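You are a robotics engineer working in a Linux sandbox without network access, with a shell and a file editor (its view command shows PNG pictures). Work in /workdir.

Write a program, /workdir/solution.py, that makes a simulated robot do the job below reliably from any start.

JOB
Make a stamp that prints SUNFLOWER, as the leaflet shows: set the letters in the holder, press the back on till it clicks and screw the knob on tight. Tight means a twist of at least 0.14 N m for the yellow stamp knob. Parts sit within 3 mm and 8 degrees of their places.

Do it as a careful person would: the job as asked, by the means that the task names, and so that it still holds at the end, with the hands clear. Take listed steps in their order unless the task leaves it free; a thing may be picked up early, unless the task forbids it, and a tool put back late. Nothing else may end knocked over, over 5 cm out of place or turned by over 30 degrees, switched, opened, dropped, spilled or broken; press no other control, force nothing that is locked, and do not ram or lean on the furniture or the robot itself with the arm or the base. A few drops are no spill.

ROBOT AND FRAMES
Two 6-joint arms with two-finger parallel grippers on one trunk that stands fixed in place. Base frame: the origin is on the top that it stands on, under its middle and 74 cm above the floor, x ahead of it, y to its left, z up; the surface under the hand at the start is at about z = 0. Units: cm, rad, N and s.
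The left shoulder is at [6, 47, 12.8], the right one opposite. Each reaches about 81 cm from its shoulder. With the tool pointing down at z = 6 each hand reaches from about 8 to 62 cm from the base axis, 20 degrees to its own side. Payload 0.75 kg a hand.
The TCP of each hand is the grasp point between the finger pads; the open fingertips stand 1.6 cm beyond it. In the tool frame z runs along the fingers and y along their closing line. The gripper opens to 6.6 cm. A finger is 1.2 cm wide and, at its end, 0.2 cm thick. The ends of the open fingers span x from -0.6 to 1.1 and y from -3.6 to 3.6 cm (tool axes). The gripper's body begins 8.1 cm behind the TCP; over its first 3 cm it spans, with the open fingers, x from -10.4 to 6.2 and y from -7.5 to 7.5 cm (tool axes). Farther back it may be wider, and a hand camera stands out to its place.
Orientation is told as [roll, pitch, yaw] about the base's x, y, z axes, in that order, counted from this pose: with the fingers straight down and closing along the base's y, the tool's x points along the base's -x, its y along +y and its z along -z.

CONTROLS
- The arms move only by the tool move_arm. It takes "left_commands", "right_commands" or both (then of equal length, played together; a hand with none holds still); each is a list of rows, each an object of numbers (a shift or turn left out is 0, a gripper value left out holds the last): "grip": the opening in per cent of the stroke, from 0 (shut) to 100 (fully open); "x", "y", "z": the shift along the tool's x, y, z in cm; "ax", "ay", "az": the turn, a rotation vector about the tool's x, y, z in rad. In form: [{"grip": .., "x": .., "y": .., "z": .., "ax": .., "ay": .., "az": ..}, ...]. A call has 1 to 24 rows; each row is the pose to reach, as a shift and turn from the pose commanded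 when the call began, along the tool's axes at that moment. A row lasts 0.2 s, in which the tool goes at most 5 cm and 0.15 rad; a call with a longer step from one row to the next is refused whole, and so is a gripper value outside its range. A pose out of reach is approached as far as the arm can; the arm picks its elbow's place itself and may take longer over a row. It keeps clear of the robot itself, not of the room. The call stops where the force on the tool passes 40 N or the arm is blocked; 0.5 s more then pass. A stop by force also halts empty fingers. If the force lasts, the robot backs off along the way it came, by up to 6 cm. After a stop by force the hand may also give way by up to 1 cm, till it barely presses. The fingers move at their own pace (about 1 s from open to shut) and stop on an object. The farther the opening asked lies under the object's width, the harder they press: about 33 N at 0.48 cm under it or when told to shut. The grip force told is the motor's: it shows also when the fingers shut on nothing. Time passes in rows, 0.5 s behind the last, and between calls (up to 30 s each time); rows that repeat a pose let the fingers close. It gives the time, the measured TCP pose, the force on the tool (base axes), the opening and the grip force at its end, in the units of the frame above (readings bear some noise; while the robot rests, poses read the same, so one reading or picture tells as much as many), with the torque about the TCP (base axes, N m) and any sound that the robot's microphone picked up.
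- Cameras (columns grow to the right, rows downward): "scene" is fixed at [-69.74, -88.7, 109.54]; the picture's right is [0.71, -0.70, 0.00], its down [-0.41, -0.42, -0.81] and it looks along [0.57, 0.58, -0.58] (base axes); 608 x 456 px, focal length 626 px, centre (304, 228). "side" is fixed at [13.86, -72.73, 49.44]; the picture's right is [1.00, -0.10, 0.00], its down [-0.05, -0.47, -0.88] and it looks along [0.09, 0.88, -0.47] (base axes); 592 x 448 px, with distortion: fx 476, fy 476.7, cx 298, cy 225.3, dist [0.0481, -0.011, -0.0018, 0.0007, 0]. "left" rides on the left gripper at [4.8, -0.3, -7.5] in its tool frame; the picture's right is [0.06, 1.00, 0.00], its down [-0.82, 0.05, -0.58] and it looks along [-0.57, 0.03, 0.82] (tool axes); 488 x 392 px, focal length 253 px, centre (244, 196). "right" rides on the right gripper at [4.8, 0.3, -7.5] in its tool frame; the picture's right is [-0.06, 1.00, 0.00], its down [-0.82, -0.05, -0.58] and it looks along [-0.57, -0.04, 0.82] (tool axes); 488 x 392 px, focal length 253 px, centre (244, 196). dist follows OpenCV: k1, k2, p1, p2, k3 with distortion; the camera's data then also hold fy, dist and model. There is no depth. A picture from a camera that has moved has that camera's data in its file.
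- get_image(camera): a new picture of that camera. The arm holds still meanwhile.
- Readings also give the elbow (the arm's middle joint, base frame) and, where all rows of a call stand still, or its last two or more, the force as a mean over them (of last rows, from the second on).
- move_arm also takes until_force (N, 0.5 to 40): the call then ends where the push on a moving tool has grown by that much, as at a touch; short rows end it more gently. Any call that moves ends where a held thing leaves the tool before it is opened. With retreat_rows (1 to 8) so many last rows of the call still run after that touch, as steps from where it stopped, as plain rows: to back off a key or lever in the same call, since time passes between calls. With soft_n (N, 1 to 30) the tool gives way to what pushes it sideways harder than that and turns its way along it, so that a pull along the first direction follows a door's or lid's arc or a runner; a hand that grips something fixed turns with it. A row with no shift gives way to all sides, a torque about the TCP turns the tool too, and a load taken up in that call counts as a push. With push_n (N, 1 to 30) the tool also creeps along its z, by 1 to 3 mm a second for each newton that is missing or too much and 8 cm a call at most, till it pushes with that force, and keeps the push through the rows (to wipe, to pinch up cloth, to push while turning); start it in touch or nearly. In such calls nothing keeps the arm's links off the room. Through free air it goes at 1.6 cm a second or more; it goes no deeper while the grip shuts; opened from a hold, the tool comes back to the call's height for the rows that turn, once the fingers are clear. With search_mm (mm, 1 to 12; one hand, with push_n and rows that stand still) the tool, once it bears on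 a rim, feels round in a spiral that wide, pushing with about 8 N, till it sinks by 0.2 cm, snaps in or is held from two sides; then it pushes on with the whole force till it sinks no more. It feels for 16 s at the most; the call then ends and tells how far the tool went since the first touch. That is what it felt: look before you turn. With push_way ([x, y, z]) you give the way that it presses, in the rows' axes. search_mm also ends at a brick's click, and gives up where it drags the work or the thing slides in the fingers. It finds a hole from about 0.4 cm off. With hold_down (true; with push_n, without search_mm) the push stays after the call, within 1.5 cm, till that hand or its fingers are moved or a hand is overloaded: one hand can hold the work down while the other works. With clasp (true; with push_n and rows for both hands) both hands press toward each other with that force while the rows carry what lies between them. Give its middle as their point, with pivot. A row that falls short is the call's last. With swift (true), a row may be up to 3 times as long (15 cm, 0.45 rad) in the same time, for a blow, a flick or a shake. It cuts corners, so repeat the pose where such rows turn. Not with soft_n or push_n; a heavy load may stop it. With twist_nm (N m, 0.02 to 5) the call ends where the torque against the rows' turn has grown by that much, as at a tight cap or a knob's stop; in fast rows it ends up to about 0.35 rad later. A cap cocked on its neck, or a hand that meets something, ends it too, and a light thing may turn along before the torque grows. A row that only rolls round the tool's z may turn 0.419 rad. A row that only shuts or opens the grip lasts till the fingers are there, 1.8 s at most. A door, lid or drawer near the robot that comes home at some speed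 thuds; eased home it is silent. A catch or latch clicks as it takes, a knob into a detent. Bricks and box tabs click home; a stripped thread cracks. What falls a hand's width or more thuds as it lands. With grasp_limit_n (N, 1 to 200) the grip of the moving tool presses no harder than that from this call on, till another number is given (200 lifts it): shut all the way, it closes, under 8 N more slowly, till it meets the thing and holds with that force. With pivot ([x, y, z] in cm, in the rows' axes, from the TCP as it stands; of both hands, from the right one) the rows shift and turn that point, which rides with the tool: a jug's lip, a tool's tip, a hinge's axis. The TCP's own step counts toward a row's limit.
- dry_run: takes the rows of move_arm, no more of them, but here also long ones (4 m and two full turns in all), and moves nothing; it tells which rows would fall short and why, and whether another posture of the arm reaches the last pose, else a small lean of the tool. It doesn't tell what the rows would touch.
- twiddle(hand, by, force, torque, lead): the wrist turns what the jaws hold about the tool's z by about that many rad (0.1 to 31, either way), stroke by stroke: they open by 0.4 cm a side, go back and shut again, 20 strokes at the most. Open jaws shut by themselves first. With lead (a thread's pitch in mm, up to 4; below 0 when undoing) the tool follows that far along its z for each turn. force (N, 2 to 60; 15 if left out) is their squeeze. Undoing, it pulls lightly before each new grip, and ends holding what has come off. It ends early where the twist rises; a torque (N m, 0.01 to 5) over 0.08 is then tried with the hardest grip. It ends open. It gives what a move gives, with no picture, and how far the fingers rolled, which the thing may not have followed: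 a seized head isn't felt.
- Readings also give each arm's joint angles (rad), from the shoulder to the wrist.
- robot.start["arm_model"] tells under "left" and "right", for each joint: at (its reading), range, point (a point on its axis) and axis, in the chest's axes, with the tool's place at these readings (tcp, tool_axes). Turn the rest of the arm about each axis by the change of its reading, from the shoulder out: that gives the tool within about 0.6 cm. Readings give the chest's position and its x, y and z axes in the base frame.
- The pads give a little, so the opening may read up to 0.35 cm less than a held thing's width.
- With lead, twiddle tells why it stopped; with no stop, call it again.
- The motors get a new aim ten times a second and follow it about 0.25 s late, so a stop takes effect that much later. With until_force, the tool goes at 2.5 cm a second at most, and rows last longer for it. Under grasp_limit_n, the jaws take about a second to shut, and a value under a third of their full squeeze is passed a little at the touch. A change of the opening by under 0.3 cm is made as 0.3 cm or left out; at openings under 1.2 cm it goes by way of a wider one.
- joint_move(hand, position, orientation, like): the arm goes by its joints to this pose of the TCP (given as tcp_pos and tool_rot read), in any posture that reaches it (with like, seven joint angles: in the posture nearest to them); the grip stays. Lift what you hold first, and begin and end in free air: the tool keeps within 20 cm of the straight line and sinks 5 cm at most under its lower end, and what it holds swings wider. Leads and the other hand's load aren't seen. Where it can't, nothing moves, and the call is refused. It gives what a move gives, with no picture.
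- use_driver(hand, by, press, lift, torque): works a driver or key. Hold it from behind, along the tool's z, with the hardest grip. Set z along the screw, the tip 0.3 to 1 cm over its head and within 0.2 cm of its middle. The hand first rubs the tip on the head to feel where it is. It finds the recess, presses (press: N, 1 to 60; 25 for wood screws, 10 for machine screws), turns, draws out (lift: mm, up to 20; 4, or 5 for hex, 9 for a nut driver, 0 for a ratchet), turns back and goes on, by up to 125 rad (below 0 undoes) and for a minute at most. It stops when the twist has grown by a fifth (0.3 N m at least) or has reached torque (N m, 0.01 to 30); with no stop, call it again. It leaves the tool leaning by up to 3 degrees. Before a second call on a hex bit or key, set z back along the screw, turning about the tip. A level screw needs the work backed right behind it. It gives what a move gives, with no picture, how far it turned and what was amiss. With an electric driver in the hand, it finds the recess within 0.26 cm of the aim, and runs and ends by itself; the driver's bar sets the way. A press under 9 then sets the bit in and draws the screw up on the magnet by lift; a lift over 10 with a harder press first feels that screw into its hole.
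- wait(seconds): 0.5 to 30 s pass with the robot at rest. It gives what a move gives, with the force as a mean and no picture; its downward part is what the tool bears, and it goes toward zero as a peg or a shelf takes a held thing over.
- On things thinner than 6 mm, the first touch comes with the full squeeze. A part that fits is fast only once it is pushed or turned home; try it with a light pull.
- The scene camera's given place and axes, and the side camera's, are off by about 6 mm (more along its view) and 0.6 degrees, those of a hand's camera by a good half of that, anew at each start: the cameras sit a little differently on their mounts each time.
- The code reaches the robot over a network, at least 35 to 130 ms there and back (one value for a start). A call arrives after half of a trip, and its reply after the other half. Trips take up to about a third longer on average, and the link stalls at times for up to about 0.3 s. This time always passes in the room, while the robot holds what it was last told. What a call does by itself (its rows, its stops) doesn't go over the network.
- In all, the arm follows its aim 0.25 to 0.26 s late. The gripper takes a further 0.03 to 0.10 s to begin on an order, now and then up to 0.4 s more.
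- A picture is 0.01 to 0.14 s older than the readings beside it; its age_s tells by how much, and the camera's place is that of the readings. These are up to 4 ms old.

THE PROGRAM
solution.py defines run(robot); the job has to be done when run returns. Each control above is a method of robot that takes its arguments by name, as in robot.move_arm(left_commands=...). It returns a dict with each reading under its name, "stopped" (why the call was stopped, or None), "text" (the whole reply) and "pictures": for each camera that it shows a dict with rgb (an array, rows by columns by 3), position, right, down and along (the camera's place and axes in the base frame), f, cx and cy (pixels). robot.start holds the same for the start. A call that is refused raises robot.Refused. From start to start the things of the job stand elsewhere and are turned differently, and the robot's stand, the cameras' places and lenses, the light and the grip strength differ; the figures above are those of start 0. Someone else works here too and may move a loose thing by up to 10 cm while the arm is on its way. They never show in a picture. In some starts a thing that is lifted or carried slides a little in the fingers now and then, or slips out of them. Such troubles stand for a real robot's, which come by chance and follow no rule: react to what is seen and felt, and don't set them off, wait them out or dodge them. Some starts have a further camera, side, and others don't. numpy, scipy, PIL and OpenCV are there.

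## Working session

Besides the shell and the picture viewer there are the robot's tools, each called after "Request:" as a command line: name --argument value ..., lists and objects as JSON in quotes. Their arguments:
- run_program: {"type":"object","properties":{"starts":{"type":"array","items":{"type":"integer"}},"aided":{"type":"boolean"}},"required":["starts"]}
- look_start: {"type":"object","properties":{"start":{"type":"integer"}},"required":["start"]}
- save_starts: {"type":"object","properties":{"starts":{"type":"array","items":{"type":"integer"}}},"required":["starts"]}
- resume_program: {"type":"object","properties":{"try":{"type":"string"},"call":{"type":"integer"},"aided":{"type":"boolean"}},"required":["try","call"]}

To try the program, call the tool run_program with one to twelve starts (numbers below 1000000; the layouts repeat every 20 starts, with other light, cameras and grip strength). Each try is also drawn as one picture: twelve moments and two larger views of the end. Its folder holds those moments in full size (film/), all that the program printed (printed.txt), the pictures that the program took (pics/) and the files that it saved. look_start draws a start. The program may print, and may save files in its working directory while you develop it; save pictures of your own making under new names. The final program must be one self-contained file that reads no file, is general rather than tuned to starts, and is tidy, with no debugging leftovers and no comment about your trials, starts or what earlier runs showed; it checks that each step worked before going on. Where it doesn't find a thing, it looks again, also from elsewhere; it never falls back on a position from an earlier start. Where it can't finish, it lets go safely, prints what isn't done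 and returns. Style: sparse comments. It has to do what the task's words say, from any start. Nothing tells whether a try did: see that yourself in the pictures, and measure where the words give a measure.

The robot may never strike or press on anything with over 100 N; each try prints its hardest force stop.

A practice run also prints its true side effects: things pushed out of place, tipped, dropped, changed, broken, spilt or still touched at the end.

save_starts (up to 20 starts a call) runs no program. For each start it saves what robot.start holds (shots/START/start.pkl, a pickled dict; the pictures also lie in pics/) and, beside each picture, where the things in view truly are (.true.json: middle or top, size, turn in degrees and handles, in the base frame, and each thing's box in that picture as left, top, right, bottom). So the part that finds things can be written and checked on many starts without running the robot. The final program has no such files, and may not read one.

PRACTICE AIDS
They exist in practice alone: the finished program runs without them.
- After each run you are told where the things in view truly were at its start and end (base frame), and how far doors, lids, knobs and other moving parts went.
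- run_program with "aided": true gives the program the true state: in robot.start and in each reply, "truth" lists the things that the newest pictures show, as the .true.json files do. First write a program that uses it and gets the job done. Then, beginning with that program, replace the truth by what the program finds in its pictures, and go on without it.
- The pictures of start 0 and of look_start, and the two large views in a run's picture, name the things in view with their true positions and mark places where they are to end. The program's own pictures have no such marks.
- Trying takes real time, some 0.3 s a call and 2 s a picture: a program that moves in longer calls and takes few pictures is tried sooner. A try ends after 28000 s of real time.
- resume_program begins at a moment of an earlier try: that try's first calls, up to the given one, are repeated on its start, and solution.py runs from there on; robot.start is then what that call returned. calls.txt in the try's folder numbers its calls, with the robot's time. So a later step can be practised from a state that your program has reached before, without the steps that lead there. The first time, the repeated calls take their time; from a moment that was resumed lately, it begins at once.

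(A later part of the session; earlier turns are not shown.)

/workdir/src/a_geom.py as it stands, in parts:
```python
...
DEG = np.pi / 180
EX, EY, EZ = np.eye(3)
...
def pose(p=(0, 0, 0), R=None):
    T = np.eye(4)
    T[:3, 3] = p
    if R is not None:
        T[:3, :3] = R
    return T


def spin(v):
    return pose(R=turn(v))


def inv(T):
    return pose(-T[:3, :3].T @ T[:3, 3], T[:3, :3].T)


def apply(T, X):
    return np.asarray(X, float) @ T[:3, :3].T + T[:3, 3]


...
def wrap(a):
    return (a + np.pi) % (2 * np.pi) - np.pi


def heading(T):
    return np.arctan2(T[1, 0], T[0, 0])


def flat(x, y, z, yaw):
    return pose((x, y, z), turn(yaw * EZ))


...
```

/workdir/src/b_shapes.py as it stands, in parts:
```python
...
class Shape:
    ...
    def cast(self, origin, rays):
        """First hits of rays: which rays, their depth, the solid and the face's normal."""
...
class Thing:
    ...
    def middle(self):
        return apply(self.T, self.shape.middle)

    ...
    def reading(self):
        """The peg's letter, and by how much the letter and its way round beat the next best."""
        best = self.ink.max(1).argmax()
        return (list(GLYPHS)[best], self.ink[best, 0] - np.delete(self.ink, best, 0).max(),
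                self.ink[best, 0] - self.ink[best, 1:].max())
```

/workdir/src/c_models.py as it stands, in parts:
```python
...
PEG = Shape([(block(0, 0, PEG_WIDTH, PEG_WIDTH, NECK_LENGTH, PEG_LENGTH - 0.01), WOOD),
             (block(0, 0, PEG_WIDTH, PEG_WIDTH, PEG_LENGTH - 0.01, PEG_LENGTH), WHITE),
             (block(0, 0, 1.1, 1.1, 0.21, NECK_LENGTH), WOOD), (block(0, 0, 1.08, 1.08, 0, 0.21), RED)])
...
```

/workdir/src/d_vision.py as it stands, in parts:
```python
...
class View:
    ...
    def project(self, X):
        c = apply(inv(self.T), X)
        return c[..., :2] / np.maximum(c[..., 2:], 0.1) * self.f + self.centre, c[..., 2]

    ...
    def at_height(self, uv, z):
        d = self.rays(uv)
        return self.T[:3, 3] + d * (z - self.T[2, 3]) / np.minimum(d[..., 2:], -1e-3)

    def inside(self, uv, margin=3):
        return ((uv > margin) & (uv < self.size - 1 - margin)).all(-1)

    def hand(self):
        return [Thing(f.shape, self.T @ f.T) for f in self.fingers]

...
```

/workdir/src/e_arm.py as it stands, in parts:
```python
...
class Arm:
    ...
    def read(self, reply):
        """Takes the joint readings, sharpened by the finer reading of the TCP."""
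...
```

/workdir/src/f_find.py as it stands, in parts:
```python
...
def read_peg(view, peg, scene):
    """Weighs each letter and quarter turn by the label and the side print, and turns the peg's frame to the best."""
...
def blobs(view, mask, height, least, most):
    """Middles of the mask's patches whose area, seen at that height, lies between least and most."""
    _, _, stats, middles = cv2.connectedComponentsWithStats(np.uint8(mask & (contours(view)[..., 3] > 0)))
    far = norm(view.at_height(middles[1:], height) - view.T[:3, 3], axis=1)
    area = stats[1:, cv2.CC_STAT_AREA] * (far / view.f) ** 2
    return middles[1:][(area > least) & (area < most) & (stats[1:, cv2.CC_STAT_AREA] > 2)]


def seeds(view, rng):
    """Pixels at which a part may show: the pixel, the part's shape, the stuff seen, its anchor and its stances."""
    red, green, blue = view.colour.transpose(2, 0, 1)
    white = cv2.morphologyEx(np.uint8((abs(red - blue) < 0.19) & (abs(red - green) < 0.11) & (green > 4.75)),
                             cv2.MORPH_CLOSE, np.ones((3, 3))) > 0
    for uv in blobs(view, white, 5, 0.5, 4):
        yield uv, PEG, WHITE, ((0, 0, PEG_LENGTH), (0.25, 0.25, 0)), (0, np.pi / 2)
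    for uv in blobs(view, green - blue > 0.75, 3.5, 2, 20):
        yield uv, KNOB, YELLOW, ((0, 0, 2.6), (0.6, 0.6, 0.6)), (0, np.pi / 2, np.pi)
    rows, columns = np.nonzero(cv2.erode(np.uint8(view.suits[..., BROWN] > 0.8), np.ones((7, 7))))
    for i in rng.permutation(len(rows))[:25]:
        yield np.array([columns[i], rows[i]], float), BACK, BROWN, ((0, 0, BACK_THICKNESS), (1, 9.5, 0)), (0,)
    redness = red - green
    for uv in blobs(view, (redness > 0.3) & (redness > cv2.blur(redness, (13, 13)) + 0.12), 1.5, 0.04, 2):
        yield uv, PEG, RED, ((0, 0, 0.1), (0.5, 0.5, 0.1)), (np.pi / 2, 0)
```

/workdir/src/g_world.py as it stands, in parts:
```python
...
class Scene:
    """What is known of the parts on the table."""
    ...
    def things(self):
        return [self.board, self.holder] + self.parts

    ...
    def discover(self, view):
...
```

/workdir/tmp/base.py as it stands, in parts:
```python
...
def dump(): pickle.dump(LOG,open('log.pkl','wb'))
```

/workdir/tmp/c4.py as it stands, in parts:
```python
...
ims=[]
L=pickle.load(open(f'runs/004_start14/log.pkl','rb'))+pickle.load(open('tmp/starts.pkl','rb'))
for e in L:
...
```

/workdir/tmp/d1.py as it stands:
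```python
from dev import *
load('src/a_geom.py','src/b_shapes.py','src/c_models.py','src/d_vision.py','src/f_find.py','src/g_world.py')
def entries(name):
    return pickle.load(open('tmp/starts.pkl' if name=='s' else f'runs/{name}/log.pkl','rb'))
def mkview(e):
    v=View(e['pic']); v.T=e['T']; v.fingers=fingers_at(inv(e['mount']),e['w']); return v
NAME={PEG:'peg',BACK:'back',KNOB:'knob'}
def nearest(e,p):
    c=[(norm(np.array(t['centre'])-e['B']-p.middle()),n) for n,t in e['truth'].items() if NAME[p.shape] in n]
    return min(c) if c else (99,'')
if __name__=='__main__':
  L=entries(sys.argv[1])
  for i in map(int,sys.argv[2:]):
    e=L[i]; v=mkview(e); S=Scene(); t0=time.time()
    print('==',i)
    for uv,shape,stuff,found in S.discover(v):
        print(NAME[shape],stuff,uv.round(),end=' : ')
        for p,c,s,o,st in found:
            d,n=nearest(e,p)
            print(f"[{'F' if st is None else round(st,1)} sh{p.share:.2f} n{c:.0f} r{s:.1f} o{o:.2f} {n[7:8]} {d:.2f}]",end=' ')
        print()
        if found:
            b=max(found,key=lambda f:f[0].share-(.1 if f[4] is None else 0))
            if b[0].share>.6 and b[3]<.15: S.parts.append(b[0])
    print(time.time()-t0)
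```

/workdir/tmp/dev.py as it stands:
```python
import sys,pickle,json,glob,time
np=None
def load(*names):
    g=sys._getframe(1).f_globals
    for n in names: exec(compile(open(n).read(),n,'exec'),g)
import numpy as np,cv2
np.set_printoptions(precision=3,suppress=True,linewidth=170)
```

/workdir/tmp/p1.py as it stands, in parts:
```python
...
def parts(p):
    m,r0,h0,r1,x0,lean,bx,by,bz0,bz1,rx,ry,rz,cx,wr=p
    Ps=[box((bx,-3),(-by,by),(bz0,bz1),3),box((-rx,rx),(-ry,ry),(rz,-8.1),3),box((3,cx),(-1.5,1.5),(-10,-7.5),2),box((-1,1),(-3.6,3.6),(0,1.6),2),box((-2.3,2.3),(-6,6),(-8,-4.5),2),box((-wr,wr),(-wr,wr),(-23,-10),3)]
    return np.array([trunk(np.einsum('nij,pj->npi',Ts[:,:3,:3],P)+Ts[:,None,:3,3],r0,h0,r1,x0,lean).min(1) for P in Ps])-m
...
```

View /workdir/tmp/a.png

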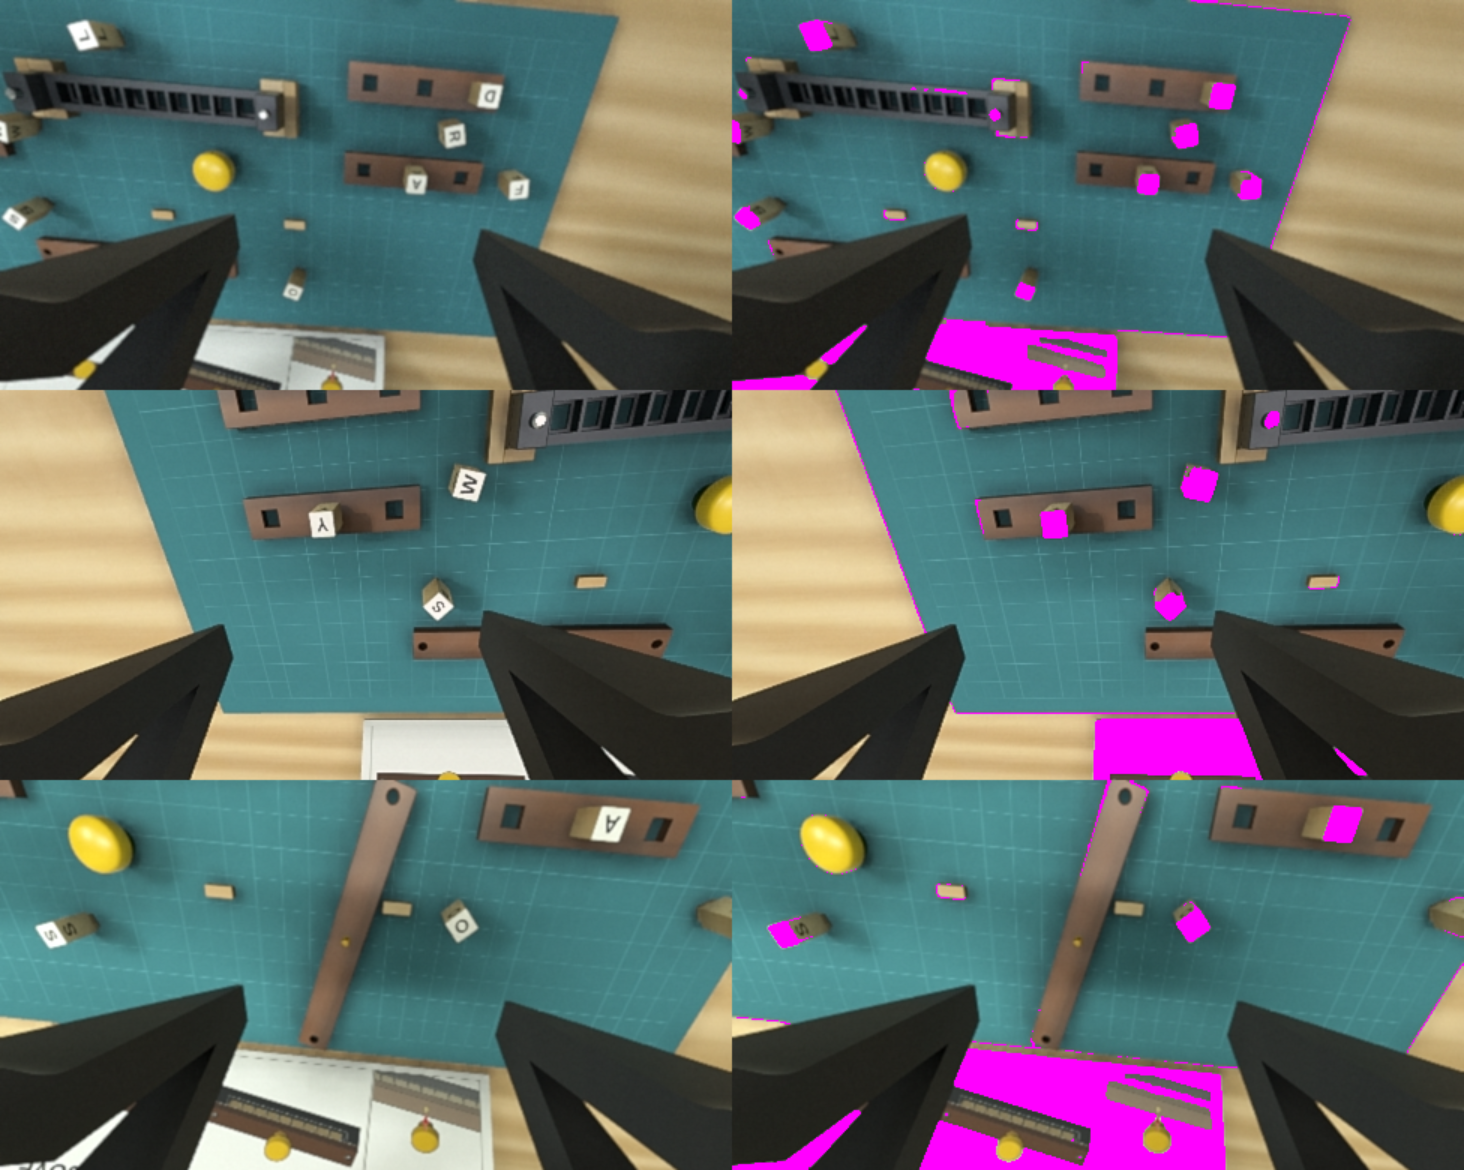

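```bash
cd /workdir; python - <<'E'
import re
s=open('src/f_find.py').read()
s=s.replace("""    far = norm(view.at_height(middles[1:], height) - view.T[:3, 3], axis=1)
""","""    far = view.project(view.at_height(middles[1:], height))[1]
""")
s=s.replace("""    white = cv2.morphologyEx(np.uint8((abs(red - blue) < 0.19) & (abs(red - green) < 0.11) & (green > 4.75)),
                             cv2.MORPH_CLOSE, np.ones((3, 3))) > 0
    for uv in blobs(view, white, 5, 0.5, 4):""","""    white = np.uint8((abs(red - blue) < 0.19) & (abs(red - green) < 0.11) & (green > 4.6))
    for step in (cv2.MORPH_CLOSE, cv2.MORPH_OPEN):
        white = cv2.morphologyEx(white, step, np.ones((3, 3)))
    for uv in blobs(view, white > 0, 5, 0.7, 5.5):""")
open('src/f_find.py','w').write(s)
E
cat > tmp/d3.py <<'E'
from d1 import *
import collections
name=sys.argv[1]; L=entries(name); rows=[]; miss=[]
for i,e in enumerate(L):
    if e.get('ok') is False: continue
    v=mkview(e); S=Scene(); t0=time.time(); got=set()
    for uv,shape,stuff,found in S.discover(v):
        for p,c,s,o,st in found:
            d,n=nearest(e,p); t=e['truth'].get(n,{'tilt':0})
            rows.append((i,NAME[shape],stuff,-1 if st is None else st,p.share,c,s,o,d,n,t['tilt'],uv,norm(p.middle()-v.T[:3,3])))
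        f=[x for x in found if x[0].share>.6 and x[3]<.15 and x[1]>=12 and x[2]>10]
        if f:
            b=max(f,key=lambda f:f[2]-(3 if f[4] is None else 0)); p=b[0]; S.parts.append(p); d,n=nearest(e,p); got.add(n)
            if shape is PEG: read_peg(v,p,S.things()); l,m1,m2=p.reading()
            t=e['truth'].get(n)
            dy=wrap(heading(p.T)-(t['yaw']+90)*DEG)/DEG if t else 0
            if d>.2 or shape is PEG and t['tilt']<5 and (l!=n[7].upper() or abs(dy)>6 and not(l in 'SNO' and m2<2)): print('BAD',i,n,f'd{d:.2f} sh{p.share:.2f} n{b[1]} r{b[2]:.1f} st{b[4]} tilt{t and t["tilt"]} dy{dy:.0f}',(l,round(m1,1),round(m2,1)) if shape is PEG else '',uv.round(),f'dist{norm(p.middle()-v.T[:3,3]):.0f}')
    for n,t in e['truth'].items():
        if n in got or 'board' in n or 'holder' in n: continue
        X=np.array(t['centre'])-e['B']; X=np.array([X,X+[0,0,2*(t['tilt']<20 and 'peg' in n)]]); uv,d=v.project(X)
        if v.inside(uv,12).all() and d[0]>1 and (v.cast(uv,v.hand())[1]<0).all(): print('MISS',i,n,t['tilt'],uv[1].round(),f'{d[0]:.0f}')
pickle.dump(rows,open(f'tmp/rows_{name}.pkl','wb')); print(len(rows))
E
time python tmp/d3.py s
```

```text
BAD 0 letter d peg d0.07 sh0.81 n25.0 r24.5 st0 tilt0 dy90 ('O', np.float64(0.3), np.float64(0.0)) [326.  64.] dist36
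BAD 0 letter f peg d0.43 sh0.84 n21.0 r24.0 stNone tilt0 dy1 ('F', np.float64(1.5), np.float64(2.6)) [346. 125.] dist38
BAD 0 letter o peg d0.06 sh0.89 n16.0 r19.0 st0 tilt0 dy-92 ('D', np.float64(0.3), np.float64(0.2)) [195. 194.] dist41
BAD 2 letter o peg d1.12 sh1.00 n12.0 r19.2 stNone tilt0 dy-177 ('U', np.float64(0.0), np.float64(0.2)) [171. 168.] dist34
BAD 2 stamp back d0.88 sh0.63 n65.0 r24.7 st0 tilt4 dy-178  [330. 134.] dist32
BAD 3 letter s peg d0.07 sh0.68 n26.0 r20.0 st0 tilt0 dy-179 ('A', np.float64(0.1), np.float64(2.3)) [253. 184.] dist34
MISS 4 stamp back 0 [ 91. 156.] 31
BAD 5 letter o peg d0.07 sh0.86 n37.0 r17.7 st0 tilt0 dy1 ('D', np.float64(0.6), np.float64(4.7)) [480.  85.] dist36
BAD 6 letter s peg d0.07 sh0.91 n41.0 r20.3 st0 tilt0 dy179 ('S', np.float64(3.0), np.float64(4.3)) [ 34. 103.] dist38
BAD 7 letter y peg d0.08 sh0.82 n27.0 r21.5 st0 tilt0 dy180 ('A', np.float64(0.4), np.float64(4.1)) [198.  34.] dist34
BAD 7 letter s peg d0.07 sh0.92 n23.0 r21.5 st0 tilt0 dy-91 ('W', np.float64(0.3), np.float64(0.3)) [269. 120.] dist35
MISS 7 stamp back 0 [425. 109.] 33
MISS 11 letter y peg 0 [218.  46.] 24
BAD 12 letter f peg d0.06 sh0.86 n48.0 r26.0 st0 tilt0 dy1 ('E', np.float64(0.0), np.float64(1.8)) [425. 143.] dist37
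BAD 13 letter s peg d0.06 sh0.80 n20.0 r21.3 st0 tilt0 dy-90 ('W', np.float64(0.4), np.float64(0.3)) [352. 132.] dist40
BAD 13 yellow stamp knob d0.38 sh0.61 n14.0 r19.0 stNone tilt0 dy155  [312. 174.] dist42
BAD 14 letter o peg d0.06 sh0.86 n19.0 r13.1 st0 tilt0 dy-0 ('S', np.float64(0.0), np.float64(0.0)) [155. 181.] dist33
BAD 15 letter e peg d0.07 sh0.92 n36.0 r16.8 st0 tilt0 dy179 ('S', np.float64(0.0), np.float64(0.0)) [344.  10.] dist29
BAD 18 letter u peg d12.37 sh0.76 n45.0 r13.2 stNone tilt0 dy-22 ('Y', np.float64(0.3), np.float64(1.6)) [205.  17.] dist27
BAD 18 letter f peg d0.06 sh0.81 n34.0 r16.0 st0 tilt0 dy2 ('S', np.float64(0.0), np.float64(0.0)) [479.  86.] dist37
MISS 18 stamp leaflet 0 [141. 302.] 30
BAD 19 letter s peg d0.83 sh0.88 n21.0 r22.8 stNone tilt0 dy-1 ('S', np.float64(1.4), np.float64(0.2)) [214. 106.] dist34
MISS 19 stamp leaflet 0 [359. 287.] 37
BAD 20 letter n peg d8.59 sh1.00 n37.0 r14.3 stNone tilt0 dy-16 ('L', np.float64(0.3), np.float64(0.4)) [136.  54.] dist33
BAD 20 letter o peg d0.06 sh0.84 n32.0 r22.1 st0 tilt0 dy90 ('D', np.float64(0.2), np.float64(1.0)) [223.  99.] dist32
BAD 22 letter d peg d0.07 sh0.92 n33.0 r22.8 st0 tilt0 dy-89 ('O', np.float64(0.1), np.float64(0.0)) [332.  36.] dist34
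BAD 24 stamp back d0.96 sh0.63 n71.0 r24.8 st0 tilt0 dy0  [291. 138.] dist31
BAD 25 letter s peg d0.06 sh0.86 n19.0 r20.2 st0 tilt0 dy179 ('S', np.float64(0.9), np.float64(2.7)) [248. 203.] dist34
BAD 25 stamp back d0.64 sh0.64 n43.0 r15.3 stNone tilt0 dy-179  [421. 129.] dist38
BAD 26 letter o peg d0.06 sh0.86 n25.0 r18.4 st0 tilt0 dy177 ('O', np.float64(2.3), np.float64(3.3)) [122. 125.] dist32
BAD 26 yellow stamp knob d0.49 sh0.65 n37.0 r15.1 st3.141592653589793 tilt0 dy79  [140.  18.] dist30
BAD 26 stamp back d0.57 sh0.89 n74.0 r22.8 st0 tilt3 dy0  [222. 103.] dist30
BAD 27 letter s peg d1.10 sh0.93 n40.0 r22.3 stNone tilt0 dy-1 ('S', np.float64(1.8), np.float64(0.3)) [220. 124.] dist28
BAD 27 yellow stamp knob d0.89 sh0.63 n41.0 r14.8 st3.141592653589793 tilt0 dy165  [467.  41.] dist34
BAD 28 letter o peg d0.06 sh0.92 n47.0 r22.7 st0 tilt0 dy179 ('O', np.float64(0.9), np.float64(2.0)) [ 64. 137.] dist34
BAD 29 letter o peg d0.07 sh0.91 n40.0 r24.7 st0 tilt0 dy90 ('D', np.float64(0.0), np.float64(0.5)) [322. 121.] dist31
BAD 30 stamp back d0.87 sh0.76 n63.0 r22.1 st0 tilt4 dy-1  [45. 91.] dist35
BAD 31 letter s peg d0.93 sh1.00 n15.0 r22.7 stNone tilt0 dy-175 ('E', np.float64(0.1), np.float64(3.1)) [323. 143.] dist31
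BAD 31 stamp back d0.93 sh0.86 n56.0 r16.7 st0 tilt4 dy178  [481.  82.] dist36
MISS 31 letter y peg 0 [288.  22.] 23
BAD 32 letter f peg d0.06 sh0.82 n27.0 r15.7 st0 tilt0 dy-90 ('S', np.float64(0.0), np.float64(0.0)) [481. 131.] dist39
BAD 33 letter l peg d5.92 sh0.83 n30.0 r12.6 stNone tilt0 dy-79 ('L', np.float64(0.1), np.float64(0.4)) [350.  64.] dist29
BAD 33 letter s peg d0.06 sh0.93 n26.0 r17.8 st0 tilt0 dy89 ('W', np.float64(1.0), np.float64(0.9)) [238. 188.] dist37
MISS 33 letter w peg 0 [141. 145.] 33
BAD 34 stamp back d1.02 sh0.72 n67.0 r19.9 st0 tilt0 dy-180  [109.  82.] dist35
MISS 34 letter a peg 0 [241.  31.] 23
MISS 35 letter l peg 58 [263.  56.] 25
BAD 36 yellow stamp knob d1.07 sh0.63 n45.0 r17.2 st3.141592653589793 tilt0 dy129  [ 38. 115.] dist39
BAD 37 letter s peg d0.52 sh1.00 n18.0 r24.3 stNone tilt0 dy-1 ('S', np.float64(1.4), np.float64(0.5)) [364.  71.] dist34
BAD 38 letter r peg d11.22 sh1.00 n35.0 r14.3 stNone tilt0 dy156 ('R', np.float64(0.1), np.float64(0.3)) [174.  72.] dist29
BAD 38 letter o peg d0.06 sh0.83 n43.0 r19.3 st0 tilt0 dy-179 ('O', np.float64(2.5), np.float64(3.3)) [ 66. 132.] dist36
BAD 39 stamp back d1.63 sh0.85 n35.0 r14.7 stNone tilt0 dy179  [421. 140.] dist38
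872
real	0m30.878s
user	0m59.114s
sys	0m0.220s
```

```bash
cd /workdir; cat > tmp/d4.py <<'E'
from d1 import *
L=entries('s')+entries('004_start14')+entries('013_start0')+entries('009_start7')
by={q:[] for q in range(4)}
for e in L:
    if e.get('ok') is False: continue
    v=mkview(e)
    for n,t in e['truth'].items():
        if 'peg' not in n or t['tilt']>2: continue
        c=np.array(t['centre'])-e['B']; T=flat(c[0],c[1],c[2]-2.2,(t['yaw']+90)*DEG)
        for q in range(4):
            F=T@spin(q*np.pi/2*EZ)@pose((-.745,0,2.6),np.c_[-EY,EZ,-EX]); eye=apply(inv(F),v.T[:3,3])
            px=(v.f/norm(eye))**2*eye[2]/norm(eye)
            X=apply(F,[(-1,2,0),(1,2,0),(1,-2,0),(-1,-2,0)]); uv,d=v.project(X)
            if px<30 or not v.inside(uv).all() or (v.cast(uv,v.hand())[1]>=0).any() or d.min()<3: continue
            M=cv2.getPerspectiveTransform(np.float32(uv),np.float32([(0,0),(60,0),(60,120),(0,120)]))
            im=cv2.warpPerspective(e['pic']['rgb'][...,::-1].copy(),M,(60,120),flags=cv2.INTER_CUBIC); im=np.uint8(np.clip(im*1.6,0,255))
            cv2.putText(im,n[7],(2,112),0,.6,(0,0,255),2); by[q].append((px,n[7],im))
rows=[]
for q in range(4):
    ims=[];seen={}
    for px,l,im in sorted(by[q],key=lambda x:-x[0]):
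        if seen.get(l,0)<2: ims.append((l,im)); seen[l]=seen.get(l,0)+1
    ims=[im for l,im in sorted(ims,key=lambda x:x[0])][:24]
    rows.append(np.hstack(ims+[ims[0]*0]*(24-len(ims))))
cv2.imwrite('tmp/a.png',np.vstack(rows))
E
python tmp/d4.py
```

```text
(no output)
```

View /workdir/tmp/a.png

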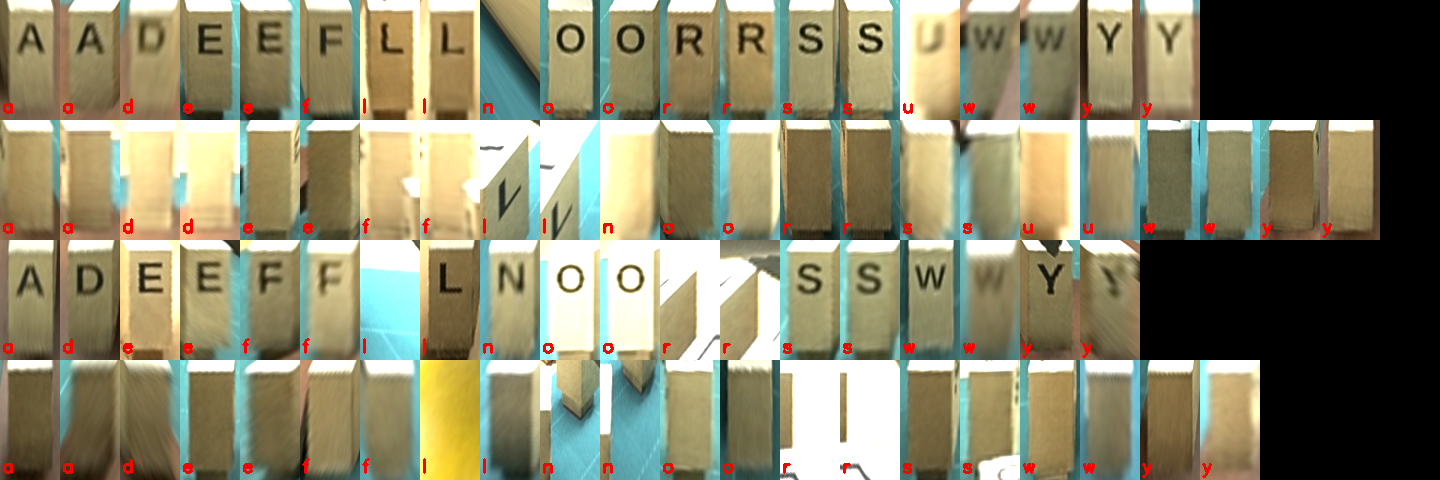

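```bash
cd /workdir; ls -lt tmp/*.py | head -24; for f in p4 k2; do echo "## $f"; cat tmp/$f.py; done
```

```text
-rw-r--r-- 1 agent agent 1386 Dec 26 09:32 tmp/d4.py
-rw-r--r-- 1 agent agent 1620 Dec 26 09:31 tmp/d3.py
-rw-r--r-- 1 agent agent  481 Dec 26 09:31 tmp/d2.py
-rw-r--r-- 1 agent agent 1194 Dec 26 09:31 tmp/d1.py
-rw-r--r-- 1 agent agent  999 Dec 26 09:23 tmp/c4.py
-rw-r--r-- 1 agent agent 1760 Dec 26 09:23 tmp/c3.py
-rw-r--r-- 1 agent agent 2146 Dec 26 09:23 tmp/c2.py
-rw-r--r-- 1 agent agent 1147 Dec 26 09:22 tmp/c1.py
-rw-r--r-- 1 agent agent 1099 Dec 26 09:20 tmp/p4.py
-rw-r--r-- 1 agent agent  941 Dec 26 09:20 tmp/p3.py
-rw-r--r-- 1 agent agent 2081 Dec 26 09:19 tmp/p1.py
-rw-r--r-- 1 agent agent  721 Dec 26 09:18 tmp/p2.py
-rw-r--r-- 1 agent agent 1000 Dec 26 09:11 tmp/x7.py
-rw-r--r-- 1 agent agent 3550 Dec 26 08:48 tmp/x6.py
-rw-r--r-- 1 agent agent 3343 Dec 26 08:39 tmp/lab.py
-rw-r--r-- 1 agent agent  883 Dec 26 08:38 tmp/m1.py
-rw-r--r-- 1 agent agent  752 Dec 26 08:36 tmp/ov2.py
-rw-r--r-- 1 agent agent 2622 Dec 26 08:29 tmp/x5.py
-rw-r--r-- 1 agent agent 1122 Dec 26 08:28 tmp/id3.py
-rw-r--r-- 1 agent agent 1407 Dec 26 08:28 tmp/id2.py
-rw-r--r-- 1 agent agent 1166 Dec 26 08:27 tmp/id.py
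-rw-r--r-- 1 agent agent  617 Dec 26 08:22 tmp/ov.py
-rw-r--r-- 1 agent agent 1478 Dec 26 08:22 tmp/x4.py
-rw-r--r-- 1 agent agent 2018 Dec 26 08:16 tmp/x3.py
## p4
from dev import *
load('src/a_geom.py','src/b_shapes.py','src/c_models.py','src/d_vision.py')
boxes=[((-2.6,2.6),(-7.5,7.5),(-11.5,-8.1)),((2.6,6.2),(-1.5,1.5),(-10,-6.8)),((-13,-2.6),(-2.6,2.6),(-17,-9)),((-3.2,3.2),(-3.2,3.2),(-23,-11.5))]
H=Shape([(corners(*b),DARK) for b in boxes]); ims=[]
for k,c,side in((0,'side','right'),(3,'scene','left'),(3,'scene','right'),(6,'side','right')):
    st=pickle.load(open(f'shots/{k}/start.pkl','rb'))
    if c not in st['pictures']: continue
    v=View(st['pictures'][c]); T=pose(st[side+'_tcp_pos'],Rotation.from_euler('xyz',st[side+'_tool_rot']).as_matrix()@DOWN); S=3
    im=cv2.resize((255*(v.rgb[...,::-1]/255)**.6).clip(0,255).astype(np.uint8),None,fx=S,fy=S,interpolation=cv2.INTER_CUBIC)
    for t in [Thing('h',H,T)]+fingers_at(T,6.6):
        for p in v.project(apply(t.T,t.shape.points[::3]))[0]: cv2.circle(im,tuple(((p+.5)*S).astype(int)),1,(255,0,255),-1)
    u=(v.project(apply(T,[-2,0,-9]))[0]*S).astype(int); im=np.pad(im,((300,300),(300,300),(0,0))); ims.append(im[u[1]:u[1]+600,u[0]+50:u[0]+550])
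cv2.imwrite('tmp/a.png',np.hstack(ims))
## k2
from dev import *
load('src/a_geom.py')
L=pickle.load(open('runs/004_start14/log.pkl','rb')); S=pose((6,-47,12.8))
for e in L:
    if 'aim' not in e: continue
    r=e['rep']; q=e['q']; qa=inverse(inv(S)@e['aim']); P,A,T=chain(q)
    F=np.array(r['right_ft_force']); M=np.array(r['right_ft_torque'])
    tau=(A*(np.cross((T[:3,3]-P)/100,F)+M)).sum(1)
    print(((q-qa)*1000).round(1),tau.round(2))
print(q); print(L[-7]['rep']['text']); print(L[-6]['rep']['text'])
```

```bash
cd /workdir; for r in 013_start0 014_start0 015_start0 016_start0; do echo "## $r"; ls runs/$r | tr '\n' ' '; wc -l runs/$r/log.txt; done; tail -45 runs/016_start0/log.txt | cut -c1-220
```

```text
## 013_start0
calls.txt film film.png log.pkl log.txt pics printed.txt solution.py texts.txt 90 runs/013_start0/log.txt
## 014_start0
calls.txt film film.png pics printed.txt solution.py ## 015_start0
calls.txt film film.png pics printed.txt solution.py ## 016_start0
calls.txt film film.png pics printed.txt solution.py wc: runs/014_start0/log.txt: No such file or directory
wc: runs/015_start0/log.txt: No such file or directory
wc: runs/016_start0/log.txt: No such file or directory
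tail: cannot open 'runs/016_start0/log.txt' for reading: No such file or directory
```

```bash
cd /workdir; for f in x5 x6; do echo "## $f"; cat tmp/$f.py; done; cat runs/013_start0/log.txt | cut -c1-200 | tail -70; cut -c1-330 runs/013_start0/texts.txt | tail -12
```

```text
## x5
def run(robot):
    L=Lab(robot)
    try: main(L)
    finally: L.save()
def main(L):
    l,r=L.arms['left'],L.arms['right']
    for a in(l,r): a.jump(a.joints(toolat((22-L.B[0],a.sign*36,24),0)))
    a=r; mode=int(L.tr['letter w peg']['centre'][1]<-20)
    for p,yaw in(((-14,20),0),((-10,8),-50),((-6,12),40)):
        L.go(a,toolat((p[0],p[1]*a.sign,20),yaw*DEG*a.sign)); L.look(a,'survey')
    p,yaw=L.where('letter w peg'); peg=Thing('w',PEG,flat(p[0],p[1],p[2]-2.2,yaw)); L.things=[peg]
    G=toolat((0,0,3.4),90*DEG,-15*DEG)@pose((-.25,0,-1.1))
    L.go(a,raised(peg.T@G,6),2.8); L.line(a,raised(peg.T@G,2.5)); L.look(a,'pre'); L.line(a,peg.T@G,.7); L.settle(a,peg.T@G,.06,.15); L.look(a,'around')
    L.grip(a,0)
    SH=pose((0,0,NECK_LENGTH)); mm=lambda d:(d*[10,10,10,1000,1000,1000]).round(1)
    a.load=peg; a.grip=inv(a.tool())@peg.T; G=inv(a.grip); hand=lambda:mm(gap(inv(G)@SH,a.grip@SH))
    L.look(a,'gripped'); say('grip',hand())
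    L.line(a,raised(a.tool(),7),1.5); L.look(a,'lifted'); say('grip',hand())
    def rel(t): d=mm(gap(slot@SH,a.tool()@a.grip@SH)); say('   rel',t,d,a.reply['right_ft_force']); return d
    for i,(k,off) in enumerate(((5,(0,0)),(6,(.06,0)),(7,(0,.06)),(6,(-.1,0)),(7,(0,-.1)),(6,(.1,.1)),(5,(-.1,.1)),(7,(0,0)),(8,(0,0)))):
        S=lambda:L.holder.T@pose((0,SLOT_Y[k],RIM_Z-NECK_LENGTH)); slot=S()
        at=lambda z,o=(0,0):raised(pose((o[0],o[1],0))@slot,z)@inv(a.grip)
        say('=== slot',k,off)
        if i==0: L.go(a,at(5))
        else: a.line(at(2.5))
        a.line(at(1.4),.7); L.look(a,'hover'); slot=S(); say('grip',hand())
        a.settle(at(1.3),.08,.2); a.line(at(.3,off),.3); L.settle(a,at(.3,off),.04,.12); d=rel('before')
        if mode==0:
            a.line(at(-.5,off),.2,hold=1); d=rel('down')
            for rad in(.15,.25,.35,.45):
                if d[2]<-2: break
                a.follow([a.joints(at(-.5,rad*np.array([np.cos(t),np.sin(t)])+off),0) for t in np.arange(1,13)*np.pi/6]); d=rel('wiggle %.2f'%rad)
        else:
            a.line(at(.1,off),.2); rel('near')
            way=(a.aim[:3,:3].T@-EZ).tolist(); a.read(L.r.move_arm(right_commands=[{}]*3,push_n=4,search_mm=3,push_way=way)); rel('search'); say(a.reply['text'].split('chest axes')[1].split('\n',1)[1])
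            a.aim=a.shoulder@forward(a.q)
        L.look(a,'in'); slot=S(); rel('seen'); say('grip',hand())
        if k==8: break
        a.line(at(2.5,off),.5)
        if mode: a.jump(a.joints(at(4)))
    L.line(a,at(-1.2),.3); rel('deep'); L.grip(a,2.6); a.load=None; L.line(a,raised(a.tool(),4)); peg.T=raised(slot,-1.4); L.look(a,'after'); say(gap(slot,peg.T))
## x6
def centred(g):
    k=np.argmax(abs(g[1,:3])); n=g[:3,k]*np.sign(g[1,k]); g=spin(np.cross(n,EY))@g
    c=inv(g)[:3,3]; c[k]=0; g[1,3]-=apply(g,c)[1]; return g
def main(L):
    l,r=L.arms['left'],L.arms['right']
    for a in(l,r): a.jump(a.joints(toolat((22-L.B[0],a.sign*36,24),0)))
    a=r; F=lambda:(a.reply[a.side+'_ft_force'],a.reply[a.side+'_ft_torque'])
    for p,yaw in(((-14,20),0),((-10,8),-50),((-6,12),40)):
        L.go(a,toolat((p[0],p[1]*a.sign,20),yaw*DEG*a.sign)); L.look(a,'survey')
    mm=lambda d:(d*[10,10,10,1000,1000,1000]).round(1)
    p,yaw=L.where('stamp back'); back=Thing('back',BACK,flat(p[0],p[1],MAT_TOP,wrap(2*yaw)/2)); L.things=[back]
    G=toolat((0,0,.3),90*DEG,-15*DEG)@pose((-.3,0,-1.6))
    L.go(a,raised(back.T@G,8),4.); L.line(a,raised(back.T@G,3)); L.look(a,'pre'); L.line(a,back.T@G,.7); L.settle(a,back.T@G,.06,.1); L.look(a,'around')
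    L.grip(a,0); a.load=back; a.grip=centred(inv(a.tool())@back.T); hand=lambda:mm(gap(inv(G),a.grip))
    L.look(a,'gripped'); say('grip',hand())
    assert L.line(a,raised(a.tool(),9),1.5); L.look(a,'lifted'); say('grip',hand(),a.drag.T.round(1))
    S=lambda:L.holder.T@pose((0,0,POST_Z)); at=lambda z:raised(S(),z)@inv(a.grip)
    def rel(t): d=mm(gap(S(),a.tool()@a.grip)); say('   rel',t,d,*F()); return d
    L.go(a,at(4)); a.line(at(1.6),.7); L.look(a,'hover'); say('grip',hand()); L.settle(a,at(1.3),.05,.15); rel('before')
    a.line(at(.4),.2,hold=1); rel('down'); L.look(a,'down'); say('grip',hand()); rel('seen')
    for z in(.2,0,-.2,-.4):
        a.line(at(z),.2,hold=1); rel('z%.1f'%z)
        if 'click' in a.reply['text']: break
    L.look(a,'on'); rel('seen'); say('grip',hand())
    for f in(8,14,20,26):
        way=(a.aim[:3,:3].T@-EZ).tolist(); a.read(L.r.move_arm(right_commands=[{}]*8,push_n=f,push_way=way)); rel('push %d'%f)
        if 'click' in a.reply['text']: break
    L.look(a,'pushed'); rel('seen'); say('grip',hand())
    a.aim=a.shoulder@forward(a.lead(a.q,0)); L.grip(a,4); L.grip(a,4); a.load=None; L.line(a,raised(a.tool(),6)); a.jump(a.joints(raised(a.tool(),2))); back.T=S(); L.look(a,'after'); say(mm(gap(S(),back.T)))
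    a.swing(a.joints(toolat((22-L.B[0],a.sign*36,24),0))); a=l
    for p,yaw in(((-14,20),0),((-10,8),-50),((-6,12),40)):
        L.go(a,toolat((p[0],p[1]*a.sign,20),yaw*DEG*a.sign)); L.look(a,'survey')
    p,yaw=L.where('yellow stamp knob'); knob=Thing('knob',KNOB,flat(p[0],p[1],MAT_TOP,0)); L.things=[back,knob]
    G=toolat((0,0,2.9),-60*DEG)
    L.go(a,raised(knob.T@G,9),4.6); L.line(a,raised(knob.T@G,3)); L.look(a,'pre'); knob.T=pose(knob.T[:3,3]); L.line(a,knob.T@G,.7); L.settle(a,knob.T@G,.05,.15); L.look(a,'around'); knob.T=pose(knob.T[:3,3])
    L.grip(a,0); a.load=knob; a.grip=inv(a.tool())@knob.T; a.grip[1,3]=0
    L.look(a,'gripped'); say('grip',hand())
    assert L.line(a,raised(a.tool(),9),1.5); L.look(a,'lifted'); say('grip',hand(),a.drag.T.round(1))
    S=lambda:back.T@pose((0,0,BACK_THICKNESS))
    L.go(a,at(4)); a.line(at(1.5),.7); L.look(a,'hover'); say('grip',hand()); L.settle(a,at(1.2),.04,.15); rel('before')
    for z in(.8,.6,.4,.2,0):
        a.line(at(z),.2,hold=1); rel('z%.1f'%z)
        if F()[0][2]>6: break
    L.look(a,'on'); rel('seen'); say('grip',hand())
    for i in range(4):
        a.read(L.r.twiddle(hand='left',by=6.,force=15,torque=.18,lead=1.)); rel('twiddle'); say(a.width)
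        a.load=None; L.look(a,'tw')
        if a.reply['stopped']: break
    a.aim=a.shoulder@forward(a.lead(a.q,0)); L.grip(a,4.6);  L.line(a,raised(a.tool(),6)); L.look(a,'after')
grip [-0.3, -0.3, 1.6, -3.4, 15.3, -0.4]
settle 4 [-0.2, -0.1, -0.3]
   rel before [-0.2, -0.1, 12.7, -1.7, 1.8, 2.5] [-0.2, 0.3, -0.7] [-0.01, -0.01, -0.04]
   rel down [0.3, 0.4, 5.1, -0.1, 0.2, 0.0] [0.7, 1.1, -0.1] [-0.04, 0.01, 0.01]
look 8 down True [0.75, 319.0, 0.0, 0.0, 0.84, 102.0] moved [0.3, 0.3, -0.1, -1.1, 0.7, -0.9] holder [0.0, 0.0, 0.0, -0.0, 0.0, 0.0]
grip [-0.4, -0.4, 1.7, -3.1, 27.9, -0.7]
   rel seen [-0.1, -0.0, 5.1, -0.5, 13.5, 0.9] [0.7, 1.1, -0.1] [-0.04, 0.01, 0.01]
   rel z0.2 [-0.9, -0.3, 3.0, -0.4, -1.3, -2.6] [1.8, 4.1, 0.3] [-0.09, -0.01, 0.04]
   rel z0.0 [-1.1, 0.0, 2.6, 3.7, 0.2, -0.5] [-2.3, -4.1, 5.7] [-0.16, 0.18, 0.01]
   rel z-0.2 [-0.9, -0.0, 2.6, 3.8, 0.4, -0.9] [-3.5, -5.6, 5.5] [-0.15, 0.16, 0.05]
   rel z-0.4 [-0.5, 0.3, 2.2, 5.8, -0.7, -1.6] [-2.4, -6.3, 14.2] [-0.3, 0.34, 0.03]
look 9 on True [0.74, 315.0, 0.0, 0.0, 0.9, 113.0] moved [-0.1, -0.1, -0.1, -0.3, -0.8, 0.1] holder [0.0, 0.0, 0.0, -0.0, 0.0, 0.0]
   rel seen [-0.6, 0.1, 2.5, -1.7, 14.0, -2.3] [-2.4, -6.3, 14.2] [-0.3, 0.34, 0.03]
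grip [-0.6, -0.6, 1.8, -11.4, 42.3, -1.3]
   rel push 8 [-0.6, -0.0, 2.8, -1.4, 13.8, -2.3] [-2.4, -3.6, 5.9] [0.03, 0.11, -0.01]
   rel push 14 [-0.3, 0.3, 2.2, 5.3, 11.6, -2.8] [-1.5, -4.1, 13.1] [-0.26, 0.32, 0.03]
   rel push 20 [0.5, 0.4, 1.6, 11.1, 10.4, -2.6] [-2.9, -9.6, 21.3] [-0.36, 0.41, 0.08]
   rel push 26 [0.2, 0.7, -0.5, 19.9, 7.6, 0.8] [-6.0, -13.8, 24.4] [-0.4, 0.44, 0.16]
look 10 pushed True [0.74, 305.0, 0.0, 0.0, 0.85, 103.0] moved [0.0, -0.1, -0.2, 0.9, 0.0, 1.3] holder [0.0, 0.0, 0.0, -0.0, 0.0, 0.0]
   rel seen [0.3, -0.1, 1.1, -5.2, 4.7, -0.8] [-6.0, -13.8, 24.4] [-0.4, 0.44, 0.16]
grip [-0.4, -1.3, 3.2, -36.5, 39.8, -1.0]
grip 4.0 0.0
grip 4.0 0.0
line True [0.1, -3.1, -36.0] [0.2, 0.0, -1.9]
look 11 after True [0.77, 437.0, 0.0, 0.0, 0.88, 109.0] moved [0.2, 0.0, 0.6, 0.4, -0.2, -1.4] holder [0.0, 0.0, 0.0, -0.0, 0.0, 0.0]
[0.4, 0.8, 0.1, 0.0, -0.1, -1.4]
go True [0.5, -0.2, -0.8]
look 12 survey True [0.76, 694.0, 0.28, 20.0, 0.96, 44.0] moved [3.0, 1.0, -0.5, 14.8, 50.7, -29.4] holder [0.4, 0.0, 0.0, 0.0, 4.2, -0.5]
go True [0.1, 1.7, 0.4]
look 13 survey True [0.73, 677.0, 0.52, 32.0, 0.54, 54.0] moved [0.7, 1.3, -1.2, 1.9, -1.1, 0.4] holder [0.3, 0.1, 0.0, -0.0, 3.0, -0.1]
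go True [0.3, -0.2, -0.1]
look 14 survey True [0.82, 689.0, 0.0, 0.0, 1.0, 14.0] moved [-1.3, 0.0, 0.3, -1.8, 0.8, -4.1] holder [0.0, -0.0, -0.0, 0.0, 0.0, -0.0]
go True [-0.6, -1.3, 0.5]
line True [-0.2, 0.2, -0.5] [0.1, -0.6, 1.0]
look 15 pre True [0.7, 432.0, 1.0, 50.0, 0.4, 41.0, 0.7, 44.0] moved [0.7, -0.3, 0.5, 2.8, 0.7, 4.2] holder [-0.7, 0.0, -0.0, 0.1, -26.9, 5.6]
line True [4.2, -0.7, 6.3] [3.0, -0.8, 5.4]
settle 4 [3.9, -0.1, 5.1]
look 16 around True [0.69, 373.0, 0.14, 14.0, 0.41, 28.0, 0.67, 42.0] moved [-0.3, -0.2, 0.0, -1.8, -0.1, 0.8] holder [-0.1, -0.0, 0.0, 0.0, -2.3, 0.9]
grip 3.01 33.4
look 17 gripped True [0.69, 311.0, 0.15, 16.0, 0.49, 37.0, 0.52, 31.0] moved [0.1, 0.3, -0.1, -0.4, -0.4, -2.0] holder [-0.1, -0.0, 0.0, 0.0, -0.5, 0.5]
grip [0.0, -0.0, 0.9, -11.6, -6.9, 5.1]
line True [-0.2, -0.3, -0.4] [0.6, 0.1, -2.7]
look 18 lifted True [0.74, 455.0, 0.97, 34.0, 0.53, 57.0, 0.78, 46.0] moved [0.6, 0.4, -0.6, 4.3, 0.7, -0.6] holder [-1.5, -0.0, -0.0, 0.0, -8.7, 1.3]
grip [-0.0, -0.2, 0.9, -20.0, -5.0, 3.8] [[-0.1, 3.4, -1.5, 0.1, 2.3, -0.2], [-0.1, -1.1, -0.5, -0.1, 0.2, -0.7]]
go True [0.0, 0.5, 0.3]
look 19 hover True [0.76, 442.0, 0.71, 35.0, 0.55, 62.0, 0.72, 43.0] moved [-0.1, -0.3, -0.1, -2.0, -1.5, 2.1] holder [1.1, 0.0, -0.0, 0.1, 13.9, -4.2]
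grip [-0.1, -0.3, 1.1, -26.7, -6.8, 4.3]
settle 4 [-0.1, 0.3, 0.4]
   rel before [-0.1, 0.4, 12.4, 2.4, 0.6, -0.9] [-0.4, 2.1, -0.7] [0.0, 0.03, -0.02]
   rel z0.8 [-0.1, 0.3, 8.9, -1.4, 0.5, 2.0] [-1.1, 1.9, -0.7] [-0.05, -0.01, 0.01]
   rel z0.6 [0.3, 0.0, 7.5, -3.6, -0.7, -2.6] [-1.4, 2.4, 4.0] [-0.14, 0.12, -0.02]
   rel z0.4 [0.3, 0.3, 7.1, -2.5, -0.2, -0.5] [0.5, 1.8, 11.7] [0.02, 0.25, 0.02]
look 20 on True [0.75, 417.0, 0.74, 42.0, 0.59, 66.0, 0.75, 46.0] moved [0.1, -0.1, 0.1, -0.5, 1.2, 1.6] holder [1.5, -0.0, -0.0, 0.0, 19.3, -1.5]
   rel seen [-1.7, 0.4, 7.1, -8.6, -2.1, -28.4] [0.5, 1.8, 11.7] [0.02, 0.25, 0.02]
grip [-0.0, -0.4, 1.1, -34.2, -9.1, 3.3]
   rel twiddle [1.3, 0.0, 16.7, 2.5, 2.9, -207.0] [0.3, -0.2, -0.1] [-0.03, 0.0, -0.01]
6.58
look 21 tw True [0.77, 626.0, 0.0, 0.0, 0.65, 32.0, 0.89, 68.0] moved [0.0, 0.2, -0.1, 1.1, 0.0, -2.2] holder [0.0, -0.0, 0.0, -0.0, -0.0, -0.0]
   rel twiddle [2.4, -1.2, 19.1, -7.7, -19.8, 118.2] [1.4, -1.1, 0.2] [0.02, 0.04, -0.01]
6.6
look 22 tw True [0.72, 532.0, 0.89, 39.0, 0.68, 102.0, 0.9, 60.0] moved [0.1, -0.0, 0.1, 0.5, 0.1, -0.1] holder [1.7, -0.0, -0.0, 0.0, 9.6, -3.7]
   rel twiddle [1.6, 1.6, 12.2, -13.9, 27.8, -1119.0] [-1.1, 2.4, -0.7] [-0.06, -0.05, -0.01]
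4.53
look 23 tw True [0.83, 368.0, 0.49, 37.0, 0.52, 68.0, 0.5, 34.0] moved [0.0, 0.2, -0.2, 1.8, -0.7, -1.0] holder [0.0, -0.0, -0.0, -0.0, 1.1, -1.4]
   rel twiddle [2.5, 2.5, 14.6, -15.2, 59.3, -1916.5] [-1.2, 2.0, -0.8] [0.01, 0.01, 0.01]
4.67
look 24 tw True [0.74, 290.0, 0.76, 100.0, 0.84, 145.0, 0.52, 32.0] moved [0.3, -0.1, 0.4, -2.4, -2.1, -0.2] holder [-0.2, 0.2, 0.0, -0.0, 0.6, -0.5]
grip 4.67 0.0
line True [0.4, -1.3, -2.7] [-2.1, 4.2, -1.7]
look 25 after True [0.78, 474.0, 0.63, 58.0, 0.66, 112.0, 0.93, 50.0] moved [-0.1, -0.2, -0.1, 1.4, 0.8, 0.3] holder [-0.3, 0.1, 0.0, -0.0, 0.0, -0.9]
75 get_image {'camera': 'left'} taken
76 twiddle {'hand': 'left', 'by': 6.0, 'force': 15, 'torque': 0.18, 'lead': 1.0} time: 176.6 | fingers rolled: 6.004 | strokes: 5
77 get_image {'camera': 'left'} taken
78 twiddle {'hand': 'left', 'by': 6.0, 'force': 15, 'torque': 0.18, 'lead': 1.0} time: 213.5 | fingers rolled: 6.004 | strokes: 4
79 get_image {'camera': 'left'} taken
80 twiddle {'hand': 'left', 'by': 6.0, 'force': 15, 'torque': 0.18, 'lead': 1.0} time: 245.6 | fingers rolled: 6.004 | strokes: 4
81 get_image {'camera': 'left'} taken
82 twiddle {'hand': 'left', 'by': 6.0, 'force': 15, 'torque': 0.18, 'lead': 1.0} time: 276.5 | fingers rolled: 6.004 | strokes: 4
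83 get_image {'camera': 'left'} taken
84 move_arm {} time: 277.6
85 move_arm {} time: 280.0
86 get_image {'camera': 'left'} taken
```

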